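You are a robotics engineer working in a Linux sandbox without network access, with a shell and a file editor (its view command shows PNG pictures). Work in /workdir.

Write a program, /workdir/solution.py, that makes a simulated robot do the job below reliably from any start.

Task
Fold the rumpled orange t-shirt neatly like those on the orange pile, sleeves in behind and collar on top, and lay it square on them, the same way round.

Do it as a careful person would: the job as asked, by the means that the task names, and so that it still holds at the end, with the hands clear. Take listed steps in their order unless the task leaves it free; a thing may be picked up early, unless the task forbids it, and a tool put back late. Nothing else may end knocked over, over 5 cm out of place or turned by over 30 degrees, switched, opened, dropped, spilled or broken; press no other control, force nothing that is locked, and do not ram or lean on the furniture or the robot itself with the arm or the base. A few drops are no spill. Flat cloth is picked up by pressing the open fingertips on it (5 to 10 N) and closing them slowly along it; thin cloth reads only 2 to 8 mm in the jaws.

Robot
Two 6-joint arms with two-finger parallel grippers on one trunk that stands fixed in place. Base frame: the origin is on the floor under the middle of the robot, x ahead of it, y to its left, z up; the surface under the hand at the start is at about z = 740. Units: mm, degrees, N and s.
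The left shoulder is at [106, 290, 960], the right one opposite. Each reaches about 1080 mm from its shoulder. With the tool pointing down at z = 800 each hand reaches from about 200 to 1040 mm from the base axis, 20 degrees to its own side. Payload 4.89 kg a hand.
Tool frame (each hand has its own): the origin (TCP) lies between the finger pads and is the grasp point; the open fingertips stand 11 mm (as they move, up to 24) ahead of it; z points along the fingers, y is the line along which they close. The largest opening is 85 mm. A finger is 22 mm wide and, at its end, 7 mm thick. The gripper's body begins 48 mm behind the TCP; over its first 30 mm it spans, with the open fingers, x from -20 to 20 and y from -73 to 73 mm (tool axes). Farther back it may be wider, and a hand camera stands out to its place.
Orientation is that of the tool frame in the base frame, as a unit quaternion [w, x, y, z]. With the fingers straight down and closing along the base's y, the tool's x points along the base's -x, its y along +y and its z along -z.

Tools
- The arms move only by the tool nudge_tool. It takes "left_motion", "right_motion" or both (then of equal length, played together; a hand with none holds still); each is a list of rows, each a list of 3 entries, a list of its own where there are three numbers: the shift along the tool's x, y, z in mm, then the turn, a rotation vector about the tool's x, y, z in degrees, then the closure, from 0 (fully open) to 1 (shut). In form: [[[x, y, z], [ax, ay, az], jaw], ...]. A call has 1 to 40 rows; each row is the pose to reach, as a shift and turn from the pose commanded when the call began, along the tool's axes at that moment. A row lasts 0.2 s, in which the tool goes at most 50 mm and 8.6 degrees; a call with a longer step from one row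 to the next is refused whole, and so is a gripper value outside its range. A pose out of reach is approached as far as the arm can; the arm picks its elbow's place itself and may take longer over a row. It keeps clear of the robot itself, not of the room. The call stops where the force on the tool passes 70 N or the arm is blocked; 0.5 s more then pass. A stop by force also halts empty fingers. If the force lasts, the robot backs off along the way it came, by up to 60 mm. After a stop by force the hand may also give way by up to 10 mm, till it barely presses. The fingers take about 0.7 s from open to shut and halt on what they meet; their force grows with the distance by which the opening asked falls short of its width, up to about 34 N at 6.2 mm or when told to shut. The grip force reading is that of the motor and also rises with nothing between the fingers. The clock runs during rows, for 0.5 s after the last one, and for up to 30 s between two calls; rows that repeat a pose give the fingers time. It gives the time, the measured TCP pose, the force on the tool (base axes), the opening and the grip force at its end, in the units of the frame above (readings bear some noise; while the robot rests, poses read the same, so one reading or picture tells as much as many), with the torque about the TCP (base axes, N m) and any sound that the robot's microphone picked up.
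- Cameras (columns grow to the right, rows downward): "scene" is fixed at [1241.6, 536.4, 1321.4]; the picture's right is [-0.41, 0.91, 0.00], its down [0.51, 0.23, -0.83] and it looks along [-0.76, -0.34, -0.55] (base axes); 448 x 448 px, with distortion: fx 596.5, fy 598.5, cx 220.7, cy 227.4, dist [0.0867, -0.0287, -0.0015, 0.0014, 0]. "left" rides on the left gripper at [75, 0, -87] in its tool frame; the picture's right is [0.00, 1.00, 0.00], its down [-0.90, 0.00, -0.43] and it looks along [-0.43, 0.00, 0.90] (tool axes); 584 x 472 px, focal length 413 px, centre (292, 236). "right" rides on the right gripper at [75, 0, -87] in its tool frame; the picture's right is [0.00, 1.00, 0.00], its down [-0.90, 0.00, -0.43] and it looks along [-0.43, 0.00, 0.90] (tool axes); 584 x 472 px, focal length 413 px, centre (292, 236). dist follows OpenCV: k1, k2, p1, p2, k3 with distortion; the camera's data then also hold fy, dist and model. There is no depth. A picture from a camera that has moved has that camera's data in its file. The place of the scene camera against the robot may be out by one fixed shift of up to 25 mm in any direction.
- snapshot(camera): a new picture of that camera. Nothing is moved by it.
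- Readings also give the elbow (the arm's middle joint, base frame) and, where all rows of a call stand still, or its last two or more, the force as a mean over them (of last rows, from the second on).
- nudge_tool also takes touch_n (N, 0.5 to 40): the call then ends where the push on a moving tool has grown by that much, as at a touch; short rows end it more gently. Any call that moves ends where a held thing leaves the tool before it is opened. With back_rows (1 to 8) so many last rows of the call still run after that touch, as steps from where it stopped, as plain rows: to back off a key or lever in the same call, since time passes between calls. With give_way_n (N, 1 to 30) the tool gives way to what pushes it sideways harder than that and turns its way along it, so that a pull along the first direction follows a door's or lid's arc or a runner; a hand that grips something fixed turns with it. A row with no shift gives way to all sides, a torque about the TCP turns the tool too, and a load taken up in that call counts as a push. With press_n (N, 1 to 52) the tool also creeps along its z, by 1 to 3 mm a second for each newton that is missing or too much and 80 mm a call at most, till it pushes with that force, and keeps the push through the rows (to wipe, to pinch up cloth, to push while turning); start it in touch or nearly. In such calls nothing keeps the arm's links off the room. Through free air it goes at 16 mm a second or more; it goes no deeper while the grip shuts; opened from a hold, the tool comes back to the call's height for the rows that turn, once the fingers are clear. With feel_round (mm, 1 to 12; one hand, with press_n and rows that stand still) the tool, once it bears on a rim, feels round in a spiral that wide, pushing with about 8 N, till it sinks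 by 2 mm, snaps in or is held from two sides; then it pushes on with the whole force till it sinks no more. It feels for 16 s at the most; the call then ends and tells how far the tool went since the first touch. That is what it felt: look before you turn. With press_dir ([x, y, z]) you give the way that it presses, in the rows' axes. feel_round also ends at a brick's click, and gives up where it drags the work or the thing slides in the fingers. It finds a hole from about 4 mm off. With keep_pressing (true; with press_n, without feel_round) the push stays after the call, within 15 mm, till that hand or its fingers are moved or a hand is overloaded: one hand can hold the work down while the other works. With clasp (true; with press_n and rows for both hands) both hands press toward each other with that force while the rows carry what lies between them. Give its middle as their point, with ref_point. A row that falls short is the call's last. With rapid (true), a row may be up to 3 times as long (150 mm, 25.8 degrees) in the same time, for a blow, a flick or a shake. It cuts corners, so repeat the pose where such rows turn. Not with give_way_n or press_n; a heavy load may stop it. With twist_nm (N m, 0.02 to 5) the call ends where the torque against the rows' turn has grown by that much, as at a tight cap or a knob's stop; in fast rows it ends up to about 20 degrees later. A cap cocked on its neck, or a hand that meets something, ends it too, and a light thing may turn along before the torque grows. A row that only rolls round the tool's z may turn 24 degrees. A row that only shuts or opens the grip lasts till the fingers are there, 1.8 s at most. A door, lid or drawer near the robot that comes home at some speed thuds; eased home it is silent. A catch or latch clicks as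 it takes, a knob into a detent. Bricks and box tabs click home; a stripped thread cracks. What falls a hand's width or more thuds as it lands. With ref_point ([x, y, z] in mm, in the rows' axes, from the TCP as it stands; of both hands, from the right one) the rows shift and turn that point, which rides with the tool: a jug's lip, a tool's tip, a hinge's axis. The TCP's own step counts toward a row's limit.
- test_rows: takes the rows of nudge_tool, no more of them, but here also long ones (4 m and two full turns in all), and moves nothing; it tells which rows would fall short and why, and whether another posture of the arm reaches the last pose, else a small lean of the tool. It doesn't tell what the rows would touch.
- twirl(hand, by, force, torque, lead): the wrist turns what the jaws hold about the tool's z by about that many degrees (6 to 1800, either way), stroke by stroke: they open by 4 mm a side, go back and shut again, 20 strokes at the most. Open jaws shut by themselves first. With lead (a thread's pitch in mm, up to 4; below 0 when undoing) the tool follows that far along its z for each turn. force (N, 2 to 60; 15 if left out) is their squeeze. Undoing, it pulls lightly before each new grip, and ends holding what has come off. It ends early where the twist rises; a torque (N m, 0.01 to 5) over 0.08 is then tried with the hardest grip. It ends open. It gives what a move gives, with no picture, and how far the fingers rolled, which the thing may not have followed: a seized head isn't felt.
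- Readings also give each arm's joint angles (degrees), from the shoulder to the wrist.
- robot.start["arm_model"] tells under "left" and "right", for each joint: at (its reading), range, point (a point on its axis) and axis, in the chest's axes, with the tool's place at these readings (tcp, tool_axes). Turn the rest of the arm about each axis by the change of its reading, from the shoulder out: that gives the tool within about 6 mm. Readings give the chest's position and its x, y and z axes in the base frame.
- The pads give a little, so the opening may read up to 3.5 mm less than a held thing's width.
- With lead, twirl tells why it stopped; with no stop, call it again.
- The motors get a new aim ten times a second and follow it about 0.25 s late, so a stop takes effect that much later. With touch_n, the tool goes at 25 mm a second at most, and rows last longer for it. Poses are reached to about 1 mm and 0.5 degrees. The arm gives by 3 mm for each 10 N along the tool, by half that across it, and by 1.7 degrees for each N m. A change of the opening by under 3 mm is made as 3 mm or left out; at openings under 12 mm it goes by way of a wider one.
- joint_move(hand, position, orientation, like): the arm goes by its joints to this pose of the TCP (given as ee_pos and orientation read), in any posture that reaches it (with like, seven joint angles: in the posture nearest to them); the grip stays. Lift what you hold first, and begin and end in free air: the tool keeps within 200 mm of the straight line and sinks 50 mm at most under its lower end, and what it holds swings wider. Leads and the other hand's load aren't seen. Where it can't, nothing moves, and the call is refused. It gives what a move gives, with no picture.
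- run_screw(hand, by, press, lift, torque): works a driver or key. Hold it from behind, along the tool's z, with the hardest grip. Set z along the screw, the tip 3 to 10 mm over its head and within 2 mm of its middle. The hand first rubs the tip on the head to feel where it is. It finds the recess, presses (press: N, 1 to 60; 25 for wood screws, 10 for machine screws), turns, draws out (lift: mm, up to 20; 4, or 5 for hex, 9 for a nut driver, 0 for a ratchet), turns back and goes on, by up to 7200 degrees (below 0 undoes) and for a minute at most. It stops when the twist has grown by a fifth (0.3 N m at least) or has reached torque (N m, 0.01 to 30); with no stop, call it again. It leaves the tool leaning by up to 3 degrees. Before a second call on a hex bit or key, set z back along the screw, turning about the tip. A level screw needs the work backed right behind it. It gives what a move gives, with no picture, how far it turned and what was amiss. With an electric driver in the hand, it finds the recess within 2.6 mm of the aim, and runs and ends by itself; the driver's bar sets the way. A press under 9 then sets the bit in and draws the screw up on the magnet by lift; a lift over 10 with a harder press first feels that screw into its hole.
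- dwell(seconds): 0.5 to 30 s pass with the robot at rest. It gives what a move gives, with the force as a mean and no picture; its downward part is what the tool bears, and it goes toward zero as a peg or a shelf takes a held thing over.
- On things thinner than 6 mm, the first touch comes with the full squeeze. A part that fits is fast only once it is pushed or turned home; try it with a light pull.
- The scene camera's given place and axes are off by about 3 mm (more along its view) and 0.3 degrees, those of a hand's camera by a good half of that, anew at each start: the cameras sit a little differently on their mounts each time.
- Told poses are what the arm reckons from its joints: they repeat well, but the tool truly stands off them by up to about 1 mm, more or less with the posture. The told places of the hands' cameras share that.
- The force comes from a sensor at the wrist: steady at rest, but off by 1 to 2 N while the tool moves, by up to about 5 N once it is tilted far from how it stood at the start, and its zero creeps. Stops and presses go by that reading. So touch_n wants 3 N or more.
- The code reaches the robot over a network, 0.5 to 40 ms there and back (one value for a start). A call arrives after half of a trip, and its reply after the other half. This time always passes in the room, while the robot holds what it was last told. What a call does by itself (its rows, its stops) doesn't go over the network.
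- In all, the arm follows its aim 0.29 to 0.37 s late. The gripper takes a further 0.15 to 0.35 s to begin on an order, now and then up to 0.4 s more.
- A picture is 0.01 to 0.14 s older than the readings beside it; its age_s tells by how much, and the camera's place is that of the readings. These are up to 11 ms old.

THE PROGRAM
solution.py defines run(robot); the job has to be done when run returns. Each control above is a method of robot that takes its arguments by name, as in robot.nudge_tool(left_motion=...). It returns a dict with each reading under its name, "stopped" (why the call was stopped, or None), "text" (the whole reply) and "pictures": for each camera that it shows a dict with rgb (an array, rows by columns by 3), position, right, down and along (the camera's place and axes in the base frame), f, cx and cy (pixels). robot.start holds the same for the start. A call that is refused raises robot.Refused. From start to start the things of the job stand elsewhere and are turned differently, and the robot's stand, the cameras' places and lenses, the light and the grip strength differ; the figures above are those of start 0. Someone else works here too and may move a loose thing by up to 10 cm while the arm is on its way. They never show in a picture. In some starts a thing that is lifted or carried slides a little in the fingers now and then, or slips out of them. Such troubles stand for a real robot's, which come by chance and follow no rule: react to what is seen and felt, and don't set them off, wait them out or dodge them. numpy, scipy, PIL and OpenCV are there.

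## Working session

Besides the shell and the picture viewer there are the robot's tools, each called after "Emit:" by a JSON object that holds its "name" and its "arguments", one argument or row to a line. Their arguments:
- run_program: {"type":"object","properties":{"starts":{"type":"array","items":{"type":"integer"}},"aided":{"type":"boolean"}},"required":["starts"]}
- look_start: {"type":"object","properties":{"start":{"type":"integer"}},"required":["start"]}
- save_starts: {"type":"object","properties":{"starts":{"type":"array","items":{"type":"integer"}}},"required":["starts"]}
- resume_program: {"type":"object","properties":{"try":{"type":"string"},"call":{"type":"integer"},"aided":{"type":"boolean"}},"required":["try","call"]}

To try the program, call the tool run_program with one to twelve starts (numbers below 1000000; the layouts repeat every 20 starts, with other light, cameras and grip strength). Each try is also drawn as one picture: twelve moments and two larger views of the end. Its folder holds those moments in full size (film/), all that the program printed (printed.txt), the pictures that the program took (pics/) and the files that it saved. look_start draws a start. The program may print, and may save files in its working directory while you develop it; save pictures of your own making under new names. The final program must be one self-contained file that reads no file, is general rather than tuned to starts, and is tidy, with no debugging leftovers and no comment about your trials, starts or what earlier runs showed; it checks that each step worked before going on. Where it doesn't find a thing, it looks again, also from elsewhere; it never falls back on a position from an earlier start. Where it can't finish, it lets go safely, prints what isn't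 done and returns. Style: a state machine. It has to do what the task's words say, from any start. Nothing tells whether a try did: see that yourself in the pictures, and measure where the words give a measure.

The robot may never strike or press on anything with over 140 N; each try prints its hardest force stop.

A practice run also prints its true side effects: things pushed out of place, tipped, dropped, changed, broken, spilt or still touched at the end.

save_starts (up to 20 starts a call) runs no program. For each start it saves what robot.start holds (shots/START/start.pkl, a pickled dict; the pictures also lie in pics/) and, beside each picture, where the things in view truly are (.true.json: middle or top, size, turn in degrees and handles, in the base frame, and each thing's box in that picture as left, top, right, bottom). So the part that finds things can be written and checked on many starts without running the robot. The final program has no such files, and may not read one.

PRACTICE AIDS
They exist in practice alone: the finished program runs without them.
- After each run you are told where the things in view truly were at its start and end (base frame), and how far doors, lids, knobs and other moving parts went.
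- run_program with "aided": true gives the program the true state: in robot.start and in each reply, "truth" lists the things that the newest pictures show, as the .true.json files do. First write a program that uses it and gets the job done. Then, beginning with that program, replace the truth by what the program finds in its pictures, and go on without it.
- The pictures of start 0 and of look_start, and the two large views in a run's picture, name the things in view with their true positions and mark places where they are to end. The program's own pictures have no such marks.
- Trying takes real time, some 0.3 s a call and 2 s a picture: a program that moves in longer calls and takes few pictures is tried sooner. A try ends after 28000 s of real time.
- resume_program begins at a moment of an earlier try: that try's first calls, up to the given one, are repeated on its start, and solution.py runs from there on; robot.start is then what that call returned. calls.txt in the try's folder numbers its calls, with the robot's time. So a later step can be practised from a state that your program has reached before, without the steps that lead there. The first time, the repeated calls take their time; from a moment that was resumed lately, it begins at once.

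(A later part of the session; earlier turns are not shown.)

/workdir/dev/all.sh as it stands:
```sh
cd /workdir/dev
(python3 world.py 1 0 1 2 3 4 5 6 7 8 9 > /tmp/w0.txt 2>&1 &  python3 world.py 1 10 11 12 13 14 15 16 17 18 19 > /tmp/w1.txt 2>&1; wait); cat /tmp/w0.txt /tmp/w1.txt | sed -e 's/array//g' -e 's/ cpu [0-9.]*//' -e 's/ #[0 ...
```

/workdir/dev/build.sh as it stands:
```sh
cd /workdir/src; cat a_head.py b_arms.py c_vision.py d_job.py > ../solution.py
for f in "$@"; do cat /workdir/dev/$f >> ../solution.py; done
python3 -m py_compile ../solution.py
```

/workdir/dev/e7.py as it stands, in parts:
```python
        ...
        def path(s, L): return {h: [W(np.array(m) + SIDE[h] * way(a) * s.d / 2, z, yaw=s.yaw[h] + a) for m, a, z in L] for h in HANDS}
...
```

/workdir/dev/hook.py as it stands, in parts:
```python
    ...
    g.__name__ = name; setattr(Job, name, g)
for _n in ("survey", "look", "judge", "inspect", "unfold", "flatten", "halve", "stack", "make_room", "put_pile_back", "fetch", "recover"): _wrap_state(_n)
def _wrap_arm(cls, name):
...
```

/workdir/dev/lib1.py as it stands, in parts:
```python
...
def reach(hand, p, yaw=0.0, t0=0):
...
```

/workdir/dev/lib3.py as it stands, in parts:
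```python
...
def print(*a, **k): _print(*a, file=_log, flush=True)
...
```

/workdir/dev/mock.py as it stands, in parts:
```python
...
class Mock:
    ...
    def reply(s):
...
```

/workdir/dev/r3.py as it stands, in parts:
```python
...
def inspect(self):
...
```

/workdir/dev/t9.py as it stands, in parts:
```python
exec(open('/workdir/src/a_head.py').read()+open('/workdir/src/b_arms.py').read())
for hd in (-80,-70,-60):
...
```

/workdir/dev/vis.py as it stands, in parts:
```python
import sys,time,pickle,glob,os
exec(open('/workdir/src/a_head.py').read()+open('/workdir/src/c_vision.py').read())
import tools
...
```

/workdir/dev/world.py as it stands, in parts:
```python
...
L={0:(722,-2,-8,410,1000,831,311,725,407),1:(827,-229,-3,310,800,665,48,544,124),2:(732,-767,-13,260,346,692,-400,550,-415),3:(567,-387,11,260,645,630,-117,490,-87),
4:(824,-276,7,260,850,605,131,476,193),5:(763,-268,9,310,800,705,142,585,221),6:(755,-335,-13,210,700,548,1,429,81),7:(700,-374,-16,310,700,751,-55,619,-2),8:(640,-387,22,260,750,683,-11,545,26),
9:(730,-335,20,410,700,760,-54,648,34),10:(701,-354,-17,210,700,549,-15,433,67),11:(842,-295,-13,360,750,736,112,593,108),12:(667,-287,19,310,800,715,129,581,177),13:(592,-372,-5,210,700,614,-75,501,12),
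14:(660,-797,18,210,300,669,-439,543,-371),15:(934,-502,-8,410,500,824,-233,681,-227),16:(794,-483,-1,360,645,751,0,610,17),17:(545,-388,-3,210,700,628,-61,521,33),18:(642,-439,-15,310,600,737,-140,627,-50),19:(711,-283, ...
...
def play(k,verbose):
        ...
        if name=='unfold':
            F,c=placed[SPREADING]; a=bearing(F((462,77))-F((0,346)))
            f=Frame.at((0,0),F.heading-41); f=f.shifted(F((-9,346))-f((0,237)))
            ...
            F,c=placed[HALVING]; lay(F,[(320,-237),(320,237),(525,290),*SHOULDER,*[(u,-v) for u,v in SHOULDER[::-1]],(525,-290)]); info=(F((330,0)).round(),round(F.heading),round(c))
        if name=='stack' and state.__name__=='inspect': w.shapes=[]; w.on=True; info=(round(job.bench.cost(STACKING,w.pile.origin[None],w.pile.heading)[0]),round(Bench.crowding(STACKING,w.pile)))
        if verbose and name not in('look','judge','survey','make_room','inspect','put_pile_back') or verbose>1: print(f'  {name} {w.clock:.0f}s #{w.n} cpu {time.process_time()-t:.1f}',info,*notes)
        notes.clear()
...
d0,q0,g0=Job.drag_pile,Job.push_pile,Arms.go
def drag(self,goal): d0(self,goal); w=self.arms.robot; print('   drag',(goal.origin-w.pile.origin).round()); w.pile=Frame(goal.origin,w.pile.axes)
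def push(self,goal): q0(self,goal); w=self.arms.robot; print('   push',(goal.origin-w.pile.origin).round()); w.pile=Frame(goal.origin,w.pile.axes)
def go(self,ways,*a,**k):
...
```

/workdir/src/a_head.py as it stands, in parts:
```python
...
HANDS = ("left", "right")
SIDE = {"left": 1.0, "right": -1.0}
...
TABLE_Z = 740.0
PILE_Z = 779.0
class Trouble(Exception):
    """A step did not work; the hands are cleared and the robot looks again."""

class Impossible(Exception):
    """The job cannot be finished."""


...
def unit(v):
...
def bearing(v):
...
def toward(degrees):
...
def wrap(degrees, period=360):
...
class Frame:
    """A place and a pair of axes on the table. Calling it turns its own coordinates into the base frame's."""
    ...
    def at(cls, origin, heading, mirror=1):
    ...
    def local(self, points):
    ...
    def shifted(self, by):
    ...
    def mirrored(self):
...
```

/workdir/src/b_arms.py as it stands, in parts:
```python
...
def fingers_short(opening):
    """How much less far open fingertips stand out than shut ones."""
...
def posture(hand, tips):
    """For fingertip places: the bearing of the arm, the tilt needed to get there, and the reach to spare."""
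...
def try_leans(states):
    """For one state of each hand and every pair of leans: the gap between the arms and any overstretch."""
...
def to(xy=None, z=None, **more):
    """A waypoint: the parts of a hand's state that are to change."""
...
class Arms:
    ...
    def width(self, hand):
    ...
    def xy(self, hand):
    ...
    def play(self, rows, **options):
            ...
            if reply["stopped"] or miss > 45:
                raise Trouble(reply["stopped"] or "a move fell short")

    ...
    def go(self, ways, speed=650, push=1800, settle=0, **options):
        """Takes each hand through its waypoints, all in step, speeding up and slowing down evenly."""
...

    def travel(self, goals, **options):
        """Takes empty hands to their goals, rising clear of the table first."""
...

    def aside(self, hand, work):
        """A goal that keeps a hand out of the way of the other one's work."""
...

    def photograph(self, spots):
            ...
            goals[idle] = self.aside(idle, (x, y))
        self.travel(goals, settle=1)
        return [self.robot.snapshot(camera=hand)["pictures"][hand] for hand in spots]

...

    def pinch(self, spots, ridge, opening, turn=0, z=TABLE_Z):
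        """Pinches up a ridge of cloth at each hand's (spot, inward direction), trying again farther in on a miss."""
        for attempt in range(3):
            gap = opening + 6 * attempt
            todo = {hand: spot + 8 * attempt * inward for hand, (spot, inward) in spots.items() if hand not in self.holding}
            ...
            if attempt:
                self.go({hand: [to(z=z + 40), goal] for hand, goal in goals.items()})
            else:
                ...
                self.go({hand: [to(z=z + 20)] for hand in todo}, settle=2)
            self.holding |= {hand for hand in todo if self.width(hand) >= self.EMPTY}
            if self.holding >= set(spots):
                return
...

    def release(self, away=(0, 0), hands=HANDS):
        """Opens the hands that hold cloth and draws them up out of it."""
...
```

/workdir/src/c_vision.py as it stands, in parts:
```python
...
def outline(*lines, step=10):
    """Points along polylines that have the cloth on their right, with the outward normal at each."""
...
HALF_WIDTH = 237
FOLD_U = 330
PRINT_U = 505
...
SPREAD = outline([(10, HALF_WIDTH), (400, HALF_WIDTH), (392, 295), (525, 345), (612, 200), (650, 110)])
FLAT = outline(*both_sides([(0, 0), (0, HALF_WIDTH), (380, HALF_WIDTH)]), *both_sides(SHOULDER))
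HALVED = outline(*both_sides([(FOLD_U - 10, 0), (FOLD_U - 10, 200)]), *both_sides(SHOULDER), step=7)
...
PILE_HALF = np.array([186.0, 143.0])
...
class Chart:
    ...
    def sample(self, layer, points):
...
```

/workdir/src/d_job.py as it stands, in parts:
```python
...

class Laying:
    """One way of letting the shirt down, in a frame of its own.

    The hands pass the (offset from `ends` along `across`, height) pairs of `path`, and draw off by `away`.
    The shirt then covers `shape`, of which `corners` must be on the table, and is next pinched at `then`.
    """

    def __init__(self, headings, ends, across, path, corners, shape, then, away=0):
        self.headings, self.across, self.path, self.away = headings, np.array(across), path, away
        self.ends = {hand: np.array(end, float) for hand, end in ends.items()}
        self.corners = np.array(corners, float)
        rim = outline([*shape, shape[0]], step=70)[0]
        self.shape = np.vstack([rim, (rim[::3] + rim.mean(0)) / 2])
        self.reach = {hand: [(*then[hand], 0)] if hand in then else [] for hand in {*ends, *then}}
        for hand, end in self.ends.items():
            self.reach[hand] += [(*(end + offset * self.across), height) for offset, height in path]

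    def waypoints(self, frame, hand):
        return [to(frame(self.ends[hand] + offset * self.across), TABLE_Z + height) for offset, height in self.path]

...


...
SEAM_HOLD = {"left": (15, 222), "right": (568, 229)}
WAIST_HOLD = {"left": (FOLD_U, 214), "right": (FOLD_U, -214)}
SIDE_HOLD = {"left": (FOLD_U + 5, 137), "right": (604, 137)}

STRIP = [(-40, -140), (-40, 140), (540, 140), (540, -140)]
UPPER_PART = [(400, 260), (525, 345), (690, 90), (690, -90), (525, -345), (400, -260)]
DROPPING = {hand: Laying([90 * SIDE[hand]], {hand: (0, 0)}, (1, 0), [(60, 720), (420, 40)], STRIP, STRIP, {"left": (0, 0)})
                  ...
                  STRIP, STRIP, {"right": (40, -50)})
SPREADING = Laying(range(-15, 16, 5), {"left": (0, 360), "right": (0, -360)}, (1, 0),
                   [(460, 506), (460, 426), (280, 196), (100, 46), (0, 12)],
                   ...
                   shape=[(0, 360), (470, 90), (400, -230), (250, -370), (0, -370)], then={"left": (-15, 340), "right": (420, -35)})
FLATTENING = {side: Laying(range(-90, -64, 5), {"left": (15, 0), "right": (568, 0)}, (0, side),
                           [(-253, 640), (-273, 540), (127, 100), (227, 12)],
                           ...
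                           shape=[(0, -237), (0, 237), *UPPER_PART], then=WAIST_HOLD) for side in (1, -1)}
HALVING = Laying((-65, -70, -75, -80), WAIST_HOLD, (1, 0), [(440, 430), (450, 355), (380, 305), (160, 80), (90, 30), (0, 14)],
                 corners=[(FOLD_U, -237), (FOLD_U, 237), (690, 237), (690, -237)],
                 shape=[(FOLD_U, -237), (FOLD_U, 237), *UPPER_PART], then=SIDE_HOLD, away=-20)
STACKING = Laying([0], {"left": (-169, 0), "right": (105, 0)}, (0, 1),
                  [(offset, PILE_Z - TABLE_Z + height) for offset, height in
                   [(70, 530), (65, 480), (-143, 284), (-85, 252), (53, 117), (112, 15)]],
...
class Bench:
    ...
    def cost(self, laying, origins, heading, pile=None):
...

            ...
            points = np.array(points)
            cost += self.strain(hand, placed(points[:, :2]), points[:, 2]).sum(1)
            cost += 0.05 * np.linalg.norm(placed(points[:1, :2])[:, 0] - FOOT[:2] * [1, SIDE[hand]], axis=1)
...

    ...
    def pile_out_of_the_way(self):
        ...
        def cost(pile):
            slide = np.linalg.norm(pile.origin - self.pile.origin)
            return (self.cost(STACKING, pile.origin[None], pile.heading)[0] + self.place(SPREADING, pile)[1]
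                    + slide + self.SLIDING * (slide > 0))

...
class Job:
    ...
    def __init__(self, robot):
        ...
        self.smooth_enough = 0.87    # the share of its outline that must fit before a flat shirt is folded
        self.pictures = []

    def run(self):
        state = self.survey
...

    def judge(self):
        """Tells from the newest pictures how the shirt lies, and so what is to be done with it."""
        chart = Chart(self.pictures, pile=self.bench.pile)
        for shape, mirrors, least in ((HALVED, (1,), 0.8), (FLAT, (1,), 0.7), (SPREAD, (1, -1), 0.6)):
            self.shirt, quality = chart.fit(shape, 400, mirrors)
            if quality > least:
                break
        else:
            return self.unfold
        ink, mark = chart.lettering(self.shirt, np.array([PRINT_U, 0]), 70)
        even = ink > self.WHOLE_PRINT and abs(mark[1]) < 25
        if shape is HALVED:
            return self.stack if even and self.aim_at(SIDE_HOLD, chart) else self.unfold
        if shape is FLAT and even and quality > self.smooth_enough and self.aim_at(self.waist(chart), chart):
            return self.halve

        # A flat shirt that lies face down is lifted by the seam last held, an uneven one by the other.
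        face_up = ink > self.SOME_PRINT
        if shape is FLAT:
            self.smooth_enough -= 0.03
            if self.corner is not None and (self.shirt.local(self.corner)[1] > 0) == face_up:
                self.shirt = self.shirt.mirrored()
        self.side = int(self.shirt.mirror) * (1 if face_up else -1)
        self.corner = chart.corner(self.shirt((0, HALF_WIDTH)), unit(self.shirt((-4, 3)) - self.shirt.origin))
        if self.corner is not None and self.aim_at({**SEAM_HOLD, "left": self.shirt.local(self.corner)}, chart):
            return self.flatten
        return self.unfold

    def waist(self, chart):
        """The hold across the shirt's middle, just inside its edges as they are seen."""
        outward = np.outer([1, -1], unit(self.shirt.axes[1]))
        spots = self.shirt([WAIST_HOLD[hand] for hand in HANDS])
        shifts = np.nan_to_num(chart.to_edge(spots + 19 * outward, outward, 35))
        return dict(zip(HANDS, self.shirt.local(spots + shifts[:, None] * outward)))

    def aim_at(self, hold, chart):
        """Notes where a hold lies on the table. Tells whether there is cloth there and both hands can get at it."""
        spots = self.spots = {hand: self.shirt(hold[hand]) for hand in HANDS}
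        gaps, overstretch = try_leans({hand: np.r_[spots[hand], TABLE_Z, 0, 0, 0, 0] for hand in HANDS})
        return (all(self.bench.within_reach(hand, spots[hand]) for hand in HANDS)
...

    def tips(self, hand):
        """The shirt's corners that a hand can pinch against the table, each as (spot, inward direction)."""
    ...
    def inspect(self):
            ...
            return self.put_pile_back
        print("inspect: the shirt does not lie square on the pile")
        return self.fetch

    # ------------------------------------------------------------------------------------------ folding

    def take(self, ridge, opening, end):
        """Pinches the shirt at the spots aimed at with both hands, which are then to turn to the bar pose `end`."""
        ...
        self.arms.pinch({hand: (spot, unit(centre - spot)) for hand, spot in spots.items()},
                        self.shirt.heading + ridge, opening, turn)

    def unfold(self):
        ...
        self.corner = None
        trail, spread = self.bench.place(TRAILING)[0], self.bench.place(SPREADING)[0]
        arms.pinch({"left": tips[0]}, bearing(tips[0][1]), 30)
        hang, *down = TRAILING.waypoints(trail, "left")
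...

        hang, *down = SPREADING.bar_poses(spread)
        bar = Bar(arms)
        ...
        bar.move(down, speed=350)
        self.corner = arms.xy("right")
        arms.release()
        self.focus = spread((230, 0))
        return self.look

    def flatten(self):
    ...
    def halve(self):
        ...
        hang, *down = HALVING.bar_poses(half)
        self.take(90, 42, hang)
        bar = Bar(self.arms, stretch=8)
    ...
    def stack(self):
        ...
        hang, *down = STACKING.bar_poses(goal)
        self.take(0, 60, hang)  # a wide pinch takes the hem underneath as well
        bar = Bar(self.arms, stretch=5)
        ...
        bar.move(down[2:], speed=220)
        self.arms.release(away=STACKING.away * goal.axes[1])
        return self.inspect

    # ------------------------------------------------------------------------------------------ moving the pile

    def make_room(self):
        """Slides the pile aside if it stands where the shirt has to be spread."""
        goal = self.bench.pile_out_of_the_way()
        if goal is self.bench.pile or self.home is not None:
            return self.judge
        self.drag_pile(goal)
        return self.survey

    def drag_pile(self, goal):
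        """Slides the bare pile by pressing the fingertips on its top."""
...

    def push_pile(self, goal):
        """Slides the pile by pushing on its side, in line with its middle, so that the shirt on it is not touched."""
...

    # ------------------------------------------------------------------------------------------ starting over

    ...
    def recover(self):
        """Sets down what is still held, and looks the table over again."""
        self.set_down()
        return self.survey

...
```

View /workdir/pics/l.png

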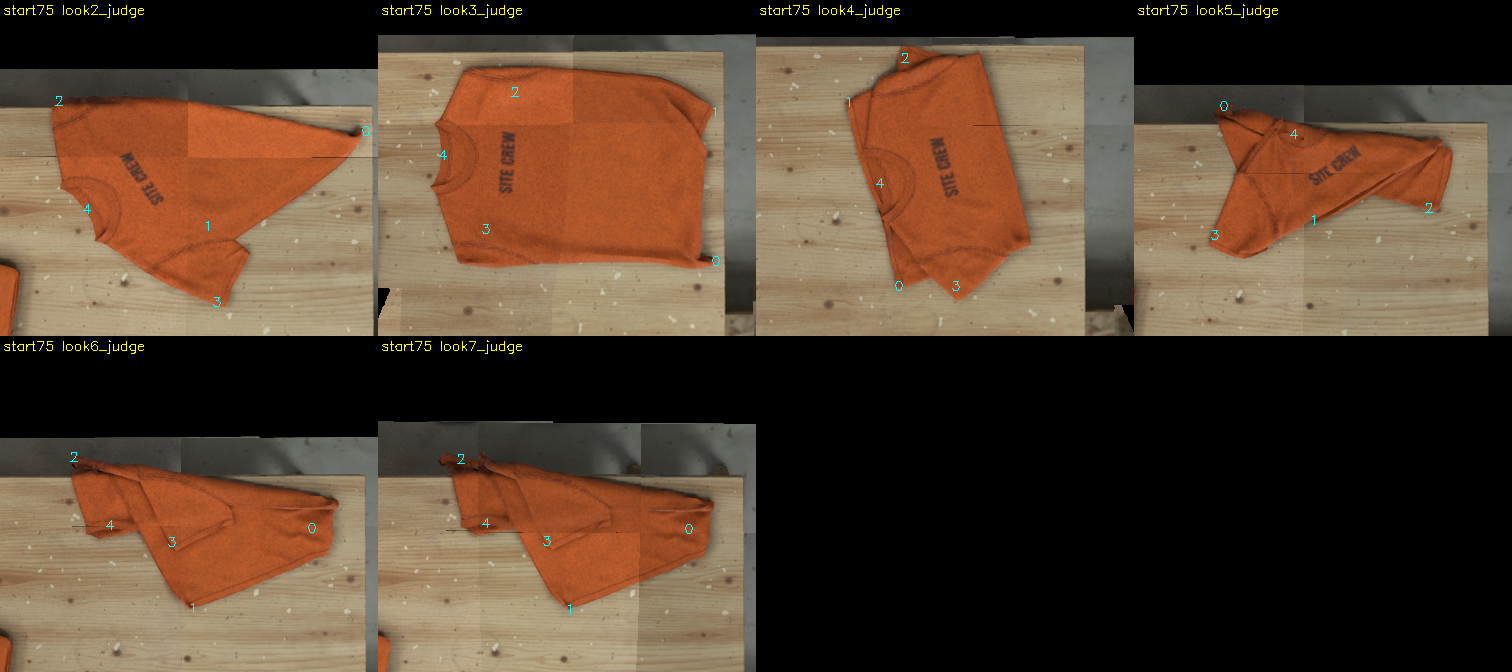

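```bash
cd /workdir; cp -r src /tmp/src_031; python3 - <<'E'
p='src/d_job.py'; s=open(p).read()
def rep(a,b):
    global s
    assert s.count(a)==1,(s.count(a),a); s=s.replace(a,b)
def between(a,b,new):
    global s
    i=s.index(a); j=s.index(b,i); s=s[:i]+new+s[j:]
between('class Laying:','    def waypoints(self','''class Laying:
    """One way of letting the shirt down, in a frame of its own.

    The hands pass the (offset from `ends` along `across`, height) pairs of `path`, and draw off by `away`.
    The shirt then covers `shape`, of which `corners` must be on the table, and is next pinched at `then`.
    `upright` weighs how much it matters that the hands can point straight down there.
    """

    def __init__(self, headings, ends, across, path, corners, shape, then, upright=1, away=0):
        self.headings, self.across, self.path, self.away = headings, np.array(across), path, away
        self.ends = {hand: np.array(end, float) for hand, end in ends.items()}
        self.corners = np.array(corners, float)
        rim = outline([*shape, shape[0]], step=70)[0]
        self.shape = np.vstack([rim, (rim[::3] + rim.mean(0)) / 2])
        self.reach = {hand: [(*then[hand], 0, upright)] if hand in then else [] for hand in {*ends, *then}}
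        for hand, end in self.ends.items():
            self.reach[hand] += [(*(end + offset * self.across), height, 1) for offset, height in path]

''')
rep('''WAIST_HOLD = {"left": (FOLD_U, 214), "right": (FOLD_U, -214)}''','''WAIST_HOLD = {"left": (FOLD_U, 218), "right": (FOLD_U, -218)}''')
between('SPREADING = Laying','FLATTENING =','''SPREADING = {overhang: Laying(range(-15, 16, 5), {"left": (0, 360), "right": (0, -360)}, (1, 0),
                              [(460, 506), (460, 426), (280, 196), (100, 46), (0, 12)],
                              corners=[(0, 360), (470, 90), (400, -230), (120 if overhang else 10, -370)],
                              shape=[(0, 360), (470, 90), (400, -230), (250, -370), (0, -370)],
                              then={"left": (-15, 340), "right": (410, -5)}) for overhang in (True, False)}
''')
between('HALVING = Laying','STACKING =','''HALVING = Laying((-65, -70, -75, -80), WAIST_HOLD, (1, 0), [(440, 430), (450, 355), (380, 305), (160, 80), (90, 30), (0, 14)],
                 corners=[(FOLD_U, -150), (FOLD_U, 237), (690, 237), (690, -200)],
                 shape=[(FOLD_U, -237), (FOLD_U, 237), *UPPER_PART],
                 then={"left": SIDE_HOLD["left"], "right": np.add(SIDE_HOLD["right"], (0, 20))}, upright=10, away=-20)
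''')
rep('''cost += self.strain(hand, placed(points[:, :2]), points[:, 2]).sum(1)''','''cost += self.strain(hand, placed(points[:, :2]), points[:, 2]) @ points[:, 3]''')
rep('self.place(SPREADING, pile)[1]','self.place(SPREADING[True], pile)[1]')
between('    def judge(self):','    def tips(self, hand):','''    def judge(self):
        """Tells from the newest pictures how the shirt lies, and so what is to be done with it."""
        chart = Chart(self.pictures, pile=self.bench.pile)
        for shape, mirrors, least in ((HALVED, (1,), 0.8), (FLAT, (1,), 0.7), (SPREAD, (1, -1), 0.66)):
            self.shirt, quality = chart.fit(shape, 400, mirrors)
            if quality > least:
                break
        else:
            return self.unfold
        ink, mark = chart.lettering(self.shirt, np.array([PRINT_U, 0]), 70)
        face_up, even = ink > self.SOME_PRINT, ink > self.WHOLE_PRINT and abs(mark[1]) < 28
        if shape is HALVED:
            return self.stack if even and self.aim_at(SIDE_HOLD, chart) else self.unfold
        if shape is FLAT and even and quality > self.smooth_enough:
            edges = {hand: (FOLD_U, SIDE[hand] * (HALF_WIDTH + 20)) for hand in HANDS}
            if self.aim_at(edges, chart, margin=20):
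                return self.halve

        # A flat shirt that lies face down is lifted by the seam last held, an uneven one by the other.
        last_held, self.corner = self.corner, self.shirt((0, HALF_WIDTH))
        if shape is FLAT:
            self.smooth_enough -= 0.03
            if last_held is not None and (self.shirt.local(last_held)[1] > 0) == face_up:
                self.shirt = self.shirt.mirrored()
        self.side = int(self.shirt.mirror) * (1 if face_up else -1)
        hem = chart.corner(self.shirt((0, HALF_WIDTH)), unit(self.shirt((-4, 3)) - self.shirt.origin))
        if hem is not None and self.aim_at({**SEAM_HOLD, "left": self.shirt.local(hem)}, chart):
            return self.flatten
        return self.unfold

    def aim_at(self, hold, chart, margin=7):
        """Notes where a hold lies, a margin or more inside the cloth. Tells whether both hands can get at it."""
        spots = self.spots = {hand: chart.inside(self.shirt(hold[hand]), self.shirt((FOLD_U, 0)), margin) for hand in HANDS}
        if any(spot is None or not self.bench.within_reach(hand, spot) for hand, spot in spots.items()):
            return False
        gaps, overstretch = try_leans({hand: np.r_[spots[hand], TABLE_Z, 0, 0, 0, 0] for hand in HANDS})
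        return np.any((gaps > 10) & (overstretch == 0)) and abs(wrap(self.shirt.heading + 70)) < 75

''')
rep('''    def take(self, ridge, opening, end):''','''    def take(self, ridge, opening, end, **wanted):''')
rep('''                        self.shirt.heading + ridge, opening, turn)''','''                        self.shirt.heading + ridge, opening, turn, **wanted)''')
rep('''        trail, spread = self.bench.place(TRAILING)[0], self.bench.place(SPREADING)[0]
        arms.pinch({"left": tips[0]}, bearing(tips[0][1]), 30)''','''        laying = SPREADING[self.focus is None]
        trail, spread = self.bench.place(TRAILING)[0], self.bench.place(laying)[0]
        arms.pinch({"left": tips[0]}, bearing(tips[0][1]), 30, full={"left": 2.8})''')
rep('hang, *down = SPREADING.bar_poses(spread)','hang, *down = laying.bar_poses(spread)')
rep('''        self.corner = arms.xy("right")
        arms.release()
        self.focus = spread((230, 0))
''','''        arms.release()
        self.focus = spread((230, 0))
        self.corner = spread((600, 0))  # what hung lowest
''')
rep('self.take(90, 42, hang)','self.take(90, 42, hang, full={"left": 2.8, "right": 2.8})')
rep('''self.take(0, 60, hang)  # a wide pinch takes the hem underneath as well''','''self.take(0, 60, hang, full={"left": 3.5, "right": 5.2})  # a wide pinch takes the hem underneath as well''')
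rep('''        self.arms.release(away=STACKING.away * goal.axes[1])
        return self.inspect
''','''        self.arms.release(away=STACKING.away * goal.axes[1])
        self.stacked = True
        return self.smooth

    def smooth(self):
        """Pats the folds down, and strokes the thickest corner outward."""
        arms, pile = self.arms, self.bench.pile
        above, pressed = PILE_Z + 70, PILE_Z + 15
        arms.travel({"left": arms.aside("left", pile.origin), "right": to(pile(PATS[0][0]), above, yaw=pile.heading, opening=60)})
        for start, end in PATS:
            arms.go({"right": [to(z=above), to(pile(start))]})
            arms.go({"right": [to(z=pressed), to(pile(end))]}, speed=100, push=600, settle=1)
        return self.inspect
''')
rep('''        print("inspect: the shirt does not lie square on the pile")
''','''        print("inspect: the shirt does not lie square on the pile")
        self.stacked = False
''')
rep('''        self.pictures = []

    def run(self):''','''        self.stacked = False  # whether it has been laid on the pile
        self.pictures = []

    def run(self):''')
rep('''        self.set_down()
        return self.survey''','''        self.set_down()
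        return self.inspect if self.stacked else self.survey''')
rep('''SIDE_HOLD = {"left": (FOLD_U + 5, 137), "right": (604, 137)}
''','''SIDE_HOLD = {"left": (FOLD_U + 5, 137), "right": (604, 137)}
# Where the fingers come down on the folded shirt and where they stroke to, about the pile's middle.
PATS = [((-130, -70), (-142, -86)), ((-30, -75), (-30, -80)), ((-10, 85), (-10, 85)), ((-135, 85), (-135, 85))]
''')
between('    def push_pile(self, goal):','    # ------------------------------------------------------------------------------------------ starting over','''    def push_pile(self, axis, distance):
        """Slides the pile along one of its axes by pushing low on its side, so that the shirt on it is not touched."""
        arms, pile = self.arms, self.bench.pile
        way = np.sign(distance) * pile.axes[axis]
        contact = pile.origin - (PILE_HALF[axis] + 11) * way
        end = contact + abs(distance) * way
        yaw = bearing(way) + 180 * (way @ toward(posture("right", [*contact, TABLE_Z])[0]) < 0)
        arms.travel({"left": arms.aside("left", np.maximum(contact, end)),
                     "right": to(contact - 45 * way, PILE_Z + 90, yaw=wrap(yaw), opening=70)})
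        arms.go({"right": [to(z=TABLE_Z + 6 - fingers_short(70))]}, speed=200, push=1200)
        arms.go({"right": [to(contact), to(end)]}, speed=80, push=200)
        self.bench.pile = pile.shifted(end - contact)
        arms.go({"right": [to(end - 35 * way)]}, speed=150)

    def put_pile_back(self):
        """Pushes the pile back to where it stood, if it was slid."""
        if self.home is None:
            return None
        for _ in range(2):
            for axis in (1, 0):
                distance = self.bench.pile.local(self.home.origin)[axis]
                if abs(distance) > 15:
                    self.push_pile(axis, distance)
            self.find_pile(self.bench.pile, PILE_Z + 15, 0.4)
            if np.linalg.norm(self.bench.pile.origin - self.home.origin) < 28:
                return None
        print("The pile may not be quite back in its place.")
        return None

''')
open(p,'w').write(s)

p='src/c_vision.py'; s=open(p).read()
s=s.rstrip('\n')+'''

    def inside(self, start, middle, margin):
        """The first spot from `start` toward `middle` that lies a margin inside the cloth; None if there is none near."""
        way = start + np.arange(0, 90, 2.0)[:, None] * unit(middle - start)
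        deep = self.sample(ndimage.distance_transform_edt(self.cloth, self.CELL), way) > margin
        return way[deep.argmax()] if deep.any() else None
'''
open(p,'w').write(s)

p='src/b_arms.py'; s=open(p).read()
between('    def travel(self, goals','    def aside(self','''    def travel(self, goals):
        """Takes empty hands to their goals, rising clear of the table first."""
        ways = {hand: [to(z=max(self.state[hand][2], TABLE_Z + 170)), goal] for hand, goal in goals.items()}
        try:
            self.go(ways, settle=1)
        except Parted:  # what the open fingers rested on counts as held
            self.go(ways, settle=1)

''')
rep('self.travel(goals, settle=1)','self.travel(goals)')
rep('''                raise Trouble(reply["stopped"] or "a move fell short")''','''                reason = reply["stopped"] or "a move fell short"
                raise Parted(reason) if "left the tool" in reason else Trouble(reason)''')
between('    def pinch(self, spots','            gap = opening','''    def pinch(self, spots, ridge, opening, turn=0, z=TABLE_Z, full=None):
        """Pinches up a ridge of cloth at each hand's (spot, inward direction).

        Tries again, wider and farther in, on a miss or where the jaws read less than `full`, that of all the layers.
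        """
        for attempt in range(3):
''')
rep('''self.go({hand: [to(z=z + 40), goal] for hand, goal in goals.items()})''','''self.go({hand: [to(opening=gap), to(z=z + 40), goal] for hand, goal in goals.items()})''')
rep('''            self.holding |= {hand for hand in todo if self.width(hand) >= self.EMPTY}
''','''            wanted = full if full and not attempt else {}
            self.holding |= {hand for hand in todo if self.width(hand) >= wanted.get(hand, self.EMPTY)}
''')
open(p,'w').write(s)
p='src/a_head.py'; s=open(p).read()
rep('''class Impossible(Exception):''','''class Parted(Trouble):
    """A move was stopped because something left the fingers."""


class Impossible(Exception):''')
open(p,'w').write(s)
E
cd dev; python3 - <<'E'
s=open('world.py').read()
s=s.replace("placed[SPREADING]","placed[SPREADING[True]]").replace("state.__name__=='inspect'","state.__name__=='smooth'").replace("'inspect','put_pile_back')","'inspect','put_pile_back','smooth')")
s=s.replace("def push(self,goal): q0(self,goal); w=self.arms.robot; print('   push',(goal.origin-w.pile.origin).round()); w.pile=Frame(goal.origin,w.pile.axes)","def push(self,a,d): q0(self,a,d); w=self.arms.robot; print('   push',a,round(d)); w.pile=self.bench.pile")
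open('world.py','w').write(s)
s=open('hook.py').read()
s=s.replace('"stack", "make_room"','"stack", "smooth", "make_room"')
open('hook.py','w').write(s)
E
grep -n "LOW\|CLOSE\|width" mock.py
```

```text
19:            r.update({h+'_ee_pos':s.p[h].tolist(),h+'_orientation':[q[3],*q[:3]],h+'_ft_force':[0,0,max(0,(747-z)/.3)],h+'_width':max(s.w[h],3.)})
40:                if p[2]+R[2,2]*tip(85*(1-j))<741: s.say('LOW '+h,p.round())
44:            if g<8: s.say('CLOSE',round(g),s.p['left'].round(),s.p['right'].round())
```

```bash
cd /workdir/dev; sed -i 's/max(s.w\[h\],3.)/max(s.w[h],6.)/; s/<741: s.say/<739: s.say/' mock.py; bash all.sh | grep -vE "unfold" | sed -e 's/start [0-9]* call//' | tr '\n' ' ' | sed -e 's/layout/\n/g' -e 's/  */ /g'
```

```text
 0 drag [ -45. -307.] flatten 78s (([670., 582.]), -90, 234) l[464, 628]y129 r[810, 202]y17t14l0 halve 100s (([569., 259.]), -65, 144) l[887, 252]y-0t10l0 r[453, 252]y-0 87 LOW left [695. 311. 762.] 87 LOW right [810. 67. 762.] stack 124s (87, 4) l[694, 312]y-65 r[809, 68]y-65 push 1 310 
 1 flatten 62s (([610., 670.]), -90, 181) l[515, 649]y124 r[823, 195]y17t15l0 halve 84s (([551., 327.]), -75, 203) l[827, 340]y-0 r[393, 340]y-0t0l10 72 LOW left [685. 357. 762.] 72 LOW right [755. 96. 762.] stack 108s (87, 5) l[685, 358]y-75 r[755, 98]y-75 
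 2 flatten 63s (([610., 266.]), -90, 70) l[367, 231]y-36 r[811, -90]y-36 halve 84s (([563., 211.]), -75, 97) l[827, -64]y-0 r[393, -64]y-0 drag [ 18. 360.] stack 99s r[732, -764]y-38 83 LOW left [697. 241. 762.] 83 LOW right [767. -20. 762.] stack 124s (86, 8) l[697, 242]y-75 r[767, -18]y-75 push 1 -355 push 0 62 
 3 flatten 63s (([610., 576.]), -90, 82) l[400, 516]y134 r[781, 124]y134 halve 85s (([557., 277.]), -65, 138) l[827, 246]y0 r[393, 246]y0 drag [-19. 98.] stack 96s r[566, -385]y-12 83 LOW left [683. 329. 762.] 83 LOW right [798. 85. 762.] stack 121s (68, 25) l[682, 330]y-65 r[797, 86]y-65 push 1 -100 
 4 flatten 62s (([610., 626.]), -90, 90) l[400, 590]y134 r[781, 198]y5t8l0 halve 84s (([533., 267.]), -65, 95) l[827, 296]y-0 r[393, 296]y-0 72 LOW left [660. 319. 762.] 72 LOW right [774. 74. 762.] stack 109s (109, 66) l[660, 321]y-65 r[774, 76]y-65 
 5 flatten 62s (([610., 622.]), -90, 104) l[400, 610]y134 r[781, 218]y14t11l0 halve 84s (([557., 275.]), -65, 101) l[827, 292]y-0 r[393, 292]y-0 72 LOW left [684. 327. 762.] 72 LOW right [798. 82. 762.] stack 109s (83, 38) l[684, 329]y-65 r[798, 84]y-65 
 6 flatten 62s (([610., 618.]), -90, 97) l[400, 582]y134 r[781, 190]y-0t7l0 halve 84s (([557., 271.]), -65, 102) l[827, 288]y-0 r[393, 288]y-0 72 LOW left [684. 323. 762.] 72 LOW right [798. 78. 762.] stack 108s (84, 3) l[684, 325]y-65 r[798, 80]y-65 
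 7 flatten 63s (([610., 620.]), -90, 84) l[400, 584]y134 r[781, 192]y1t7l0 halve 84s (([557., 273.]), -65, 85) l[827, 290]y-0 r[393, 290]y-0 72 LOW left [684. 325. 762.] 72 LOW right [799. 81. 762.] stack 109s (80, 6) l[684, 327]y-65 r[798, 82]y-65 
 8 flatten 63s (([610., 596.]), -90, 77) l[400, 512]y134 r[781, 120]y134 halve 85s (([533., 273.]), -65, 126) l[827, 266]y-0 r[393, 266]y-0 drag [-38. 93.] stack 96s r[639, -385]y-10 83 LOW left [660. 325. 762.] 83 LOW right [775. 81. 762.] stack 121s (73, 84) l[660, 327]y-65 r[774, 82]y-65 push 1 -100 
 9 flatten 62s (([670., 570.]), -90, 196) l[464, 544]y129 r[810, 118]y129t2l0 61 CLOSE 8 [767. 402. 848.] [353. 251. 848.] halve 84s (([567., 308.]), -70, 190) l[886, 240]y-0t10l0 r[453, 240]y-0 drag [-34. 94.] stack 95s r[729, -333]y-4 83 LOW left [698. 349. 762.] 83 LOW right [790. 95. 762.] stack 120s (78, 58) l[697, 351]y-70 r[789, 97]y-70 push 1 -100 
 10 flatten 62s (([610., 618.]), -90, 92) l[359, 585]y139 r[774, 226]y15t11l0 halve 84s (([545., 271.]), -65, 94) l[827, 288]y-0 r[393, 288]y-0 72 LOW left [672. 323. 762.] 72 LOW right [786. 78. 762.] stack 108s (80, 2) l[671, 325]y-65 r[786, 80]y-65 
 11 flatten 62s (([622., 632.]), -90, 160) l[400, 596]y134 r[781, 204]y9t9l0 halve 84s (([545., 273.]), -65, 112) l[839, 302]y-0 r[405, 302]y-0 72 LOW left [672. 325. 762.] 72 LOW right [786. 80. 762.] stack 108s (90, 6) l[672, 327]y-65 r[786, 82]y-65 
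 12 flatten 62s (([610., 622.]), -90, 107) l[400, 598]y134 r[781, 206]y10t9l0 halve 85s (([533., 263.]), -65, 102) l[827, 292]y-0 r[393, 292]y-0 72 LOW left [660. 315. 762.] 72 LOW right [774. 70. 762.] stack 110s (77, 67) l[660, 317]y-65 r[774, 72]y-65 
 13 flatten 62s (([610., 582.]), -90, 77) l[400, 534]y134 r[781, 142]y134 halve 84s (([543., 248.]), -70, 74) l[827, 252]y0 r[393, 252]y0 72 LOW left [673. 289. 762.] 72 LOW right [765. 35. 762.] stack 109s (73, 31) l[673, 291]y-70 r[765, 37]y-70 
 14 flatten 63s (([610., 256.]), -90, 80) l[371, 187]y-41 r[786, -172]y-41 halve 84s (([559., 231.]), -80, 169) l[827, -74]y-0 r[393, -74]y-0 drag [ 17. 480.] stack 100s r[659, -795]y-43 83 LOW left [695. 248. 762.] 83 LOW right [742. -17. 762.] stack 126s (78, 88) l[694, 250]y-80 r[742, -16]y-80 push 1 -451 push 0 -165 
 15 flatten 63s (([670., 468.]), -90, 97) l[464, 406]y-51 r[810, -20]y-51 halve 84s (([569., 253.]), -65, 147) l[887, 139]y0 r[453, 138]y0t0l10 drag [-46. 215.] stack 97s r[933, -500]y-14 83 LOW left [696. 305. 762.] 83 LOW right [810. 61. 762.] stack 121s (93, 104) l[696, 307]y-65 r[810, 62]y-65 push 1 -207 push 0 76 
 16 flatten 62s (([682., 468.]), -90, 79) l[464, 502]y129 r[810, 76]y129 halve 84s (([557., 265.]), -65, 105) l[899, 138]y0t10l0 r[465, 138]y0 drag [-29. 178.] stack 96s r[794, -481]y-15 83 LOW left [684. 317. 762.] 83 LOW right [799. 73. 762.] stack 121s (84, 7) l[684, 319]y-65 r[798, 74]y-65 push 1 -178 push 0 31 
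 17 flatten 63s (([610., 560.]), -90, 76) l[400, 524]y134 r[781, 132]y134 halve 84s (([543., 226.]), -70, 74) l[827, 231]y0 r[393, 230]y0 72 LOW left [673. 267. 762.] 72 LOW right [765. 13. 762.] stack 110s (70, 287) l[672, 269]y-70 r[765, 15]y-70 
 18 flatten 63s (([634., 532.]), -90, 81) l[400, 508]y134 r[781, 116]y134 halve 84s (([543., 222.]), -70, 74) l[851, 203]y0 r[417, 202]y0 72 LOW left [673. 263. 762.] 72 LOW right [765. 9. 762.] stack 109s (78, 26) l[673, 265]y-70 r[765, 11]y-70 
 19 flatten 62s (([622., 608.]), -90, 123) l[400, 584]y134 r[781, 192]y1t7l0 halve 84s (([557., 273.]), -65, 103) l[839, 278]y-0 r[405, 278]y-0 72 LOW left [684. 325. 762.] 72 LOW right [799. 81. 762.] stack 109s (80, 58) l[684, 327]y-65 r[798, 82]y-65 
```

```bash
cd /workdir/dev; cat > /tmp/sp.py <<'E'
import sys; sys.path.insert(0,'/workdir/dev'); sys.argv=['x']
exec(open('/workdir/dev/world.py').read().split("if __name__")[0])
for k in (2,14,15,16):
    px,py,ph,near,left,*_=L[k]
    b=Bench((near,left,left-1500),Frame.at((px,py),ph))
    for turn in (-20,-10,0,10,20):
        res=[]
        for length in range(100,640,40):
            P=b.pile.shifted(length*toward(ph+90+turn)); c=b.cost(STACKING,P.origin[None],ph)[0]
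            if c<3000: res.append((c+b.crowding(STACKING,P)+length,length,P.origin.round().tolist()))
        print(k,turn,min(res) if res else None)
E
python3 /tmp/sp.py
```

```text
2 -20 None
2 -10 (np.float64(1940.9631088633366), 500, [927.0, -307.0])
2 0 (np.float64(532.4108452000416), 420, [826.0, -358.0])
2 10 (np.float64(471.02616435605097), 380, [752.0, -388.0])
2 20 (np.float64(439.0154534750588), 340, [691.0, -430.0])
14 -20 (np.float64(642.9128036369311), 500, [677.0, -297.0])
14 -10 (np.float64(656.605563984554), 540, [585.0, -262.0])
14 0 (np.float64(2746.3588632744913), 420, [530.0, -398.0])
14 10 None
14 20 None
15 -20 None
15 -10 None
15 0 None
15 10 (np.float64(657.9767351976556), 260, [925.0, -242.0])
15 20 (np.float64(417.48902658674945), 220, [888.0, -287.0])
16 -20 (np.float64(383.2447463034533), 220, [873.0, -278.0])
16 -10 (np.float64(313.6899543825043), 220, [836.0, -267.0])
16 0 (np.float64(319.4272829804179), 220, [798.0, -263.0])
16 10 (np.float64(270.8989635097181), 180, [766.0, -305.0])
16 20 (np.float64(233.8496908209272), 140, [748.0, -351.0])
```

```bash
cd /workdir/dev; cat > r4.py <<'E'

_smooth0 = Job.smooth
def smooth(self):
    self.inspect(); self.stacked = True
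    return _smooth0(self)
Job.smooth = smooth
MOST_HOLDS, STOP_AT = 7, ()
E
bash build.sh hook.py r4.py
```

```text
(no output)
```

Emit:
{"name": "run_program", "arguments": {
  "starts": [200,209,214,215,204,201],
  "aided": true
}}

```text
start 200: the program ran to its end; ended at 198 s after 119 calls; force stops 0; side effects: none; picture: runs/032_start200/film.png
truly, at the start (base frame, mm): orange t-shirt middle [831.0, 311.0, 781.0], its own corners (two of the hem, then the upper outer ends) [[725.0, 407.0, 742.0], [839.0, 327.0, 741.0], [721.0, 276.0, 743.0], [800.0, 411.0, 741.0]], the middle of its top edge [955.0, 245.0, 749.0], 13% lying open; folded orange t-shirt middle [722.0, -2.0, 769.0], turned -98.0 degrees; folded orange t-shirt middle [737.0, -14.0, 749.0], turned -101.0 degrees
truly, at the end (base frame, mm): orange t-shirt middle [692.0, -4.0, 791.0], its own corners (two of the hem, then the upper outer ends) [[864.0, 43.0, 781.0], [826.0, -55.0, 781.0], [734.0, 43.0, 781.0], [731.0, -24.0, 784.0]], the middle of its top edge [864.0, -25.0, 784.0], 28% lying open
The shirt lies folded on the pile.
sim 197.5 real 2260

start 209: the program ran to its end; ended at 197 s after 118 calls; force stops 0; side effects: none; picture: runs/032_start209/film.png
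truly, at the start (base frame, mm): orange t-shirt middle [760.0, -54.0, 781.0], its own corners (two of the hem, then the upper outer ends) [[648.0, 34.0, 742.0], [767.0, -37.0, 741.0], [653.0, -96.0, 743.0], [723.0, 44.0, 741.0]], the middle of its top edge [888.0, -112.0, 749.0], 13% lying open; folded orange t-shirt middle [730.0, -335.0, 769.0], turned -70.0 degrees; folded orange t-shirt middle [745.0, -340.0, 749.0], turned -72.0 degrees
truly, at the end (base frame, mm): orange t-shirt middle [712.0, -349.0, 790.0], its own corners (two of the hem, then the upper outer ends) [[841.0, -234.0, 781.0], [850.0, -340.0, 781.0], [737.0, -293.0, 780.0], [775.0, -358.0, 786.0]], the middle of its top edge [882.0, -289.0, 781.0], 30% lying open
The shirt lies folded on the pile.
sim 196.5 real 2222

start 214: the program ran to its end; ended at 212 s after 119 calls; force stops 0; side effects: none; picture: runs/032_start214/film.png
truly, at the start (base frame, mm): orange t-shirt middle [669.0, -439.0, 781.0], its own corners (two of the hem, then the upper outer ends) [[543.0, -371.0, 742.0], [672.0, -421.0, 741.0], [570.0, -498.0, 743.0], [615.0, -348.0, 741.0]], the middle of its top edge [805.0, -473.0, 749.0], 13% lying open
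truly, at the end (base frame, mm): orange t-shirt middle [631.0, -823.0, 790.0], its own corners (two of the hem, then the upper outer ends) [[773.0, -726.0, 781.0], [773.0, -812.0, 781.0], [645.0, -780.0, 780.0], [685.0, -843.0, 798.0]], the middle of its top edge [798.0, -775.0, 784.0], 28% lying open
The shirt lies folded on the pile.
sim 211.6 real 2288

start 215: the program ran to its end; ended at 192 s after 117 calls; force stops 0; side effects: none; picture: runs/032_start215/film.png
truly, at the start (base frame, mm): orange t-shirt middle [824.0, -233.0, 781.0], its own corners (two of the hem, then the upper outer ends) [[681.0, -227.0, 742.0], [819.0, -215.0, 741.0], [761.0, -329.0, 743.0], [736.0, -175.0, 741.0]], the middle of its top edge [961.0, -204.0, 749.0], 13% lying open; folded orange t-shirt middle [940.0, -498.0, 769.0], turned -98.0 degrees; folded orange t-shirt middle [955.0, -510.0, 749.0], turned -101.0 degrees
truly, at the end (base frame, mm): orange t-shirt middle [920.0, -505.0, 790.0], its own corners (two of the hem, then the upper outer ends) [[1086.0, -453.0, 781.0], [1062.0, -591.0, 781.0], [968.0, -486.0, 780.0], [971.0, -545.0, 785.0]], the middle of its top edge [1097.0, -525.0, 781.0], 29% lying open
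The shirt lies folded on the pile.
sim 192.3 real 2173

start 204: the program ran to its end; ended at 166 s after 99 calls; force stops 0; side effects: none; picture: runs/032_start204/film.png
truly, at the start (base frame, mm): orange t-shirt middle [605.0, 131.0, 781.0], its own corners (two of the hem, then the upper outer ends) [[476.0, 193.0, 742.0], [608.0, 149.0, 741.0], [509.0, 67.0, 743.0], [547.0, 219.0, 741.0]], the middle of its top edge [743.0, 103.0, 749.0], 13% lying open
truly, at the end (base frame, mm): orange t-shirt middle [808.0, -285.0, 791.0], its own corners (two of the hem, then the upper outer ends) [[943.0, -223.0, 781.0], [952.0, -309.0, 781.0], [838.0, -266.0, 781.0], [861.0, -300.0, 785.0]], the middle of its top edge [989.0, -269.0, 781.0], 29% lying open; folded orange t-shirt middle [824.0, -276.0, 769.0], turned -83.0 degrees; folded orange t-shirt middle [840.0, -275.0, 749.0], turned -85.0 degrees
The shirt lies folded on the pile.
sim 165.9 real 1952

start 201: the program ran to its end; ended at 170 s after 104 calls; force stops 0; side effects: none; picture: runs/032_start201/film.png
truly, at the start (base frame, mm): orange t-shirt middle [665.0, 48.0, 781.0], its own corners (two of the hem, then the upper outer ends) [[544.0, 124.0, 742.0], [669.0, 66.0, 741.0], [562.0, -5.0, 743.0], [617.0, 142.0, 741.0]], the middle of its top edge [798.0, 5.0, 749.0], 13% lying open; folded orange t-shirt middle [827.0, -229.0, 769.0], turned -93.0 degrees; folded orange t-shirt middle [844.0, -242.0, 749.0], turned -96.0 degrees
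truly, at the end (base frame, mm): orange t-shirt middle [811.0, -231.0, 791.0], its own corners (two of the hem, then the upper outer ends) [[971.0, -190.0, 781.0], [967.0, -287.0, 781.0], [863.0, -186.0, 786.0], [848.0, -261.0, 788.0]], the middle of its top edge [984.0, -240.0, 782.0], 28% lying open; folded orange t-shirt middle [827.0, -229.0, 769.0], turned -93.0 degrees; folded orange t-shirt middle [844.0, -242.0, 749.0], turned -96.0 degrees
The shirt lies folded on the pile.
sim 170.3 real 2252
```

```bash
cd /workdir/dev; python3 fin.py f 032_start200 032_start209 032_start214 032_start215 032_start204 032_start201; cat > brief.sh <<'E'
for d in "$@"; do echo "=== $d"; grep -E "fit (flat 0.[6-9]|halved 0.[7-9]|spread 0.[5-9])|pinch|TROUBLE|judge ->|inspect ->|!|stopped|push_pile|drag_pile|dev stop" /workdir/runs/$d/log.txt | sed -E -e 's/^#([0-9]+) \[[0-9]+s [0-9]+r\] /#\1 /' -e 's/(judge|inspect) -> ([a-z_]+).*/>\2/' -e 's/ +pinch +l:\[([-0-9]+), ([-0-9]+), [0-9]+, ([-0-9]+),[^]]*\] (w[0-9.]+) r:\[([-0-9]+), ([-0-9]+), [0-9]+, ([-0-9]+),[^]]*\] (w[0-9.]+)/ L\4 R(\5,\6,y\7)\8/' -e 's/ +(push|drag)_pile.*/ \1/' -e 's/ +fit / /' -e 's/R\([^)]*\)w8[0-9.]+//' | tr '\n' ' '; echo; grep -A2 -E "inspect ->" /workdir/runs/$d/log.txt | grep truth; grep -B1 "inspect ->" /workdir/runs/$d/log.txt | grep print | tr '\n' ' '; tail -2 /workdir/runs/$d/log.txt | grep find_pile; echo; done
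E
bash brief.sh 032_start200 032_start209 032_start214 032_start215 032_start204 032_start201
```

```text
=== 032_start200
#15 drag #27 >unfold #30 Lw3.6  #37 Lw3.6 R(657,51,y0)w4.3  spread 0.94 #51 >flatten #54 Lw4.3 R(814,241,y24)w2.0  flat 0.91 #65 >halve #69 Lw4.8 R(442,268,y-6)w5.2  halved 0.9 #80 >stack #84 Lw6.0 R(819,66,y-70)w6.0 #96 >put_pile_back #113 >put_pile_back #117 push 
   truth [-18, 3] [[149, 61], [121, -40], [19, 51], [22, -17]] [155, -4] [[-174, 126], [-159, -132], [144, -137], [145, 133]] 0.28 831.0
   truth [-20, 1] [[148, 61], [120, -40], [19, 51], [21, -17]] [154, -6] [[-174, 126], [-169, -134], [144, -138], [142, 134]] 0.28 818.0
     print 2280.0 [-7. -2.]      print 2228.0 [-12. -12.]      find_pile True [710.  -8.] -6.1

=== 032_start209
#12 >unfold #15 Lw3.1  #22 Lw3.1 R(557,33,y0)w4.5  spread 0.97 #35 >flatten #38 Lw4.5 R(797,144,y125)w2.4  flat 0.91 #49 >halve #57 Lw5.6 R(434,245,y-6)w2.8  halved 0.91 #68 >stack #71 drag  halved 0.91 #79 >stack #83 Lw5.9 R(787,112,y-69)w6.6 #95 >put_pile_back #112 >put_pile_back #116 push 
   truth [-21, 5] [[140, 62], [109, -40], [21, 44], [33, -30]] [158, 1] [[129, 152], [-170, 142], [-183, -125], [148, -121]] 0.29 830.0
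   truth [-23, 2] [[140, 62], [108, -41], [21, 44], [33, -30]] [158, -5] [[129, 149], [-170, 142], [-186, -139], [148, -125]] 0.3 818.0
     print 1552.0 [-6.  7.]      print 1636.0 [-9. -1.]      find_pile True [ 727. -342.] 20.8

=== 032_start214
#12 >unfold #15 Lw3.6  #22 Lw3.2 R(621,-276,y0)w4.8  spread 0.97 #35 >flatten #39 Lw4.0 R(779,-143,y-45)w2.0  flat 0.88 #50 >halve #54 Lw6.0 R(399,-57,y-7)w3.6  halved 0.82 #65 >stack #68 drag  halved 0.82 #76 >stack #80 Lw6.4 R(743,6,y-75)w6.8 #92 >put_pile_back #109 >put_pile_back #113 push #117 push 
   truth [-16, 1] [[147, 47], [121, -34], [8, 35], [28, -36]] [156, -3] [[158, 129], [-169, 128], [-173, -130], [143, -132]] 0.28 825.0
   truth [-18, -1] [[146, 46], [121, -34], [8, 35], [28, -38]] [155, -7] [[158, 126], [-169, 131], [-177, -138], [142, -135]] 0.28 817.0
     print 1836.0 [-11.   9.]      print 1736.0 [-17.   1.]      find_pile True [ 644. -813.] 17.3

=== 032_start215
#12 >unfold #15 Lw4.8  #22 Lw2.2 R(739,-53,y0)w3.7  spread 0.96 #35 >flatten #38 Lw3.3 R(815,19,y126)w2.2  flat 0.94 #49 >halve #52 Lw4.4 R(449,166,y-4)w3.3  halved 0.91 #63 >stack #66 drag  halved 0.91 #74 >stack #78 Lw6.7 R(782,86,y-65)w5.9 #90 >put_pile_back #107 >put_pile_back #111 push #115 push 
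   truth [-13, -3] [[145, 65], [137, -73], [32, 20], [41, -39]] [165, -2] [[-169, 128], [-180, -121], [137, -156], [149, 118]] 0.29 826.0
   truth [-14, -5] [[145, 65], [137, -73], [32, 20], [41, -39]] [165, -5] [[-168, 132], [-183, -128], [136, -157], [149, 117]] 0.29 826.0
     print 1704.0 [-9. 11.]      print 1712.0 [-13.   6.]      find_pile True [ 932. -505.] -7.8

=== 032_start204
#12 >unfold #15 Lw3.2  #22 Lw3.2 R(557,41,y0)w4.8  spread 0.95 #36 >flatten #40 Lw4.0 R(780,240,y20)w2.4  flat 0.94 #51 >halve #55 Lw4.0 R(385,300,y-4)w3.6  halved 0.91 #66 >stack #70 Lw6.4 R(764,78,y-65)w6.4 #82 >put_pile_back #99 >put_pile_back 
   truth [-16, 1] [[125, 43], [124, -44], [15, 12], [35, -24]] [165, -4] [[137, 141], [-181, 118], [-173, -103], [142, -147]] 0.28 828.0
   truth [-17, -3] [[124, 41], [122, -45], [15, 12], [33, -25]] [164, -10] [[136, 136], [-181, 117], [-191, -111], [140, -150]] 0.29 815.0
     print 2288.0 [-2. -3.]      print 2372.0 [ -8. -12.] 
=== 032_start201
#12 >unfold #16 Lw4.4  #24 Lw4.4 R(497,117,y0)w4.8  spread 0.91 #38 >flatten #41 Lw3.6 R(790,209,y51)w3.6  flat 0.96 #52 >halve #60 Lw4.0 R(397,337,y-3)w4.4  halved 0.89 #71 >stack #75 Lw6.0 R(736,99,y-77)w7.2 #87 >put_pile_back #104 >put_pile_back 
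   truth [-17, 2] [[139, 49], [140, -47], [31, 48], [21, -28]] [157, 3] [[-178, 134], [-181, -120], [150, -129], [150, 124]] 0.28 816.0
   truth [-18, 0] [[139, 49], [140, -48], [31, 48], [20, -28]] [155, 0] [[-179, 135], [-181, -127], [150, -129], [150, 121]] 0.28 818.0
     print 2220.0 [-8. -2.]      print 2148.0 [-13. -11.] 
```

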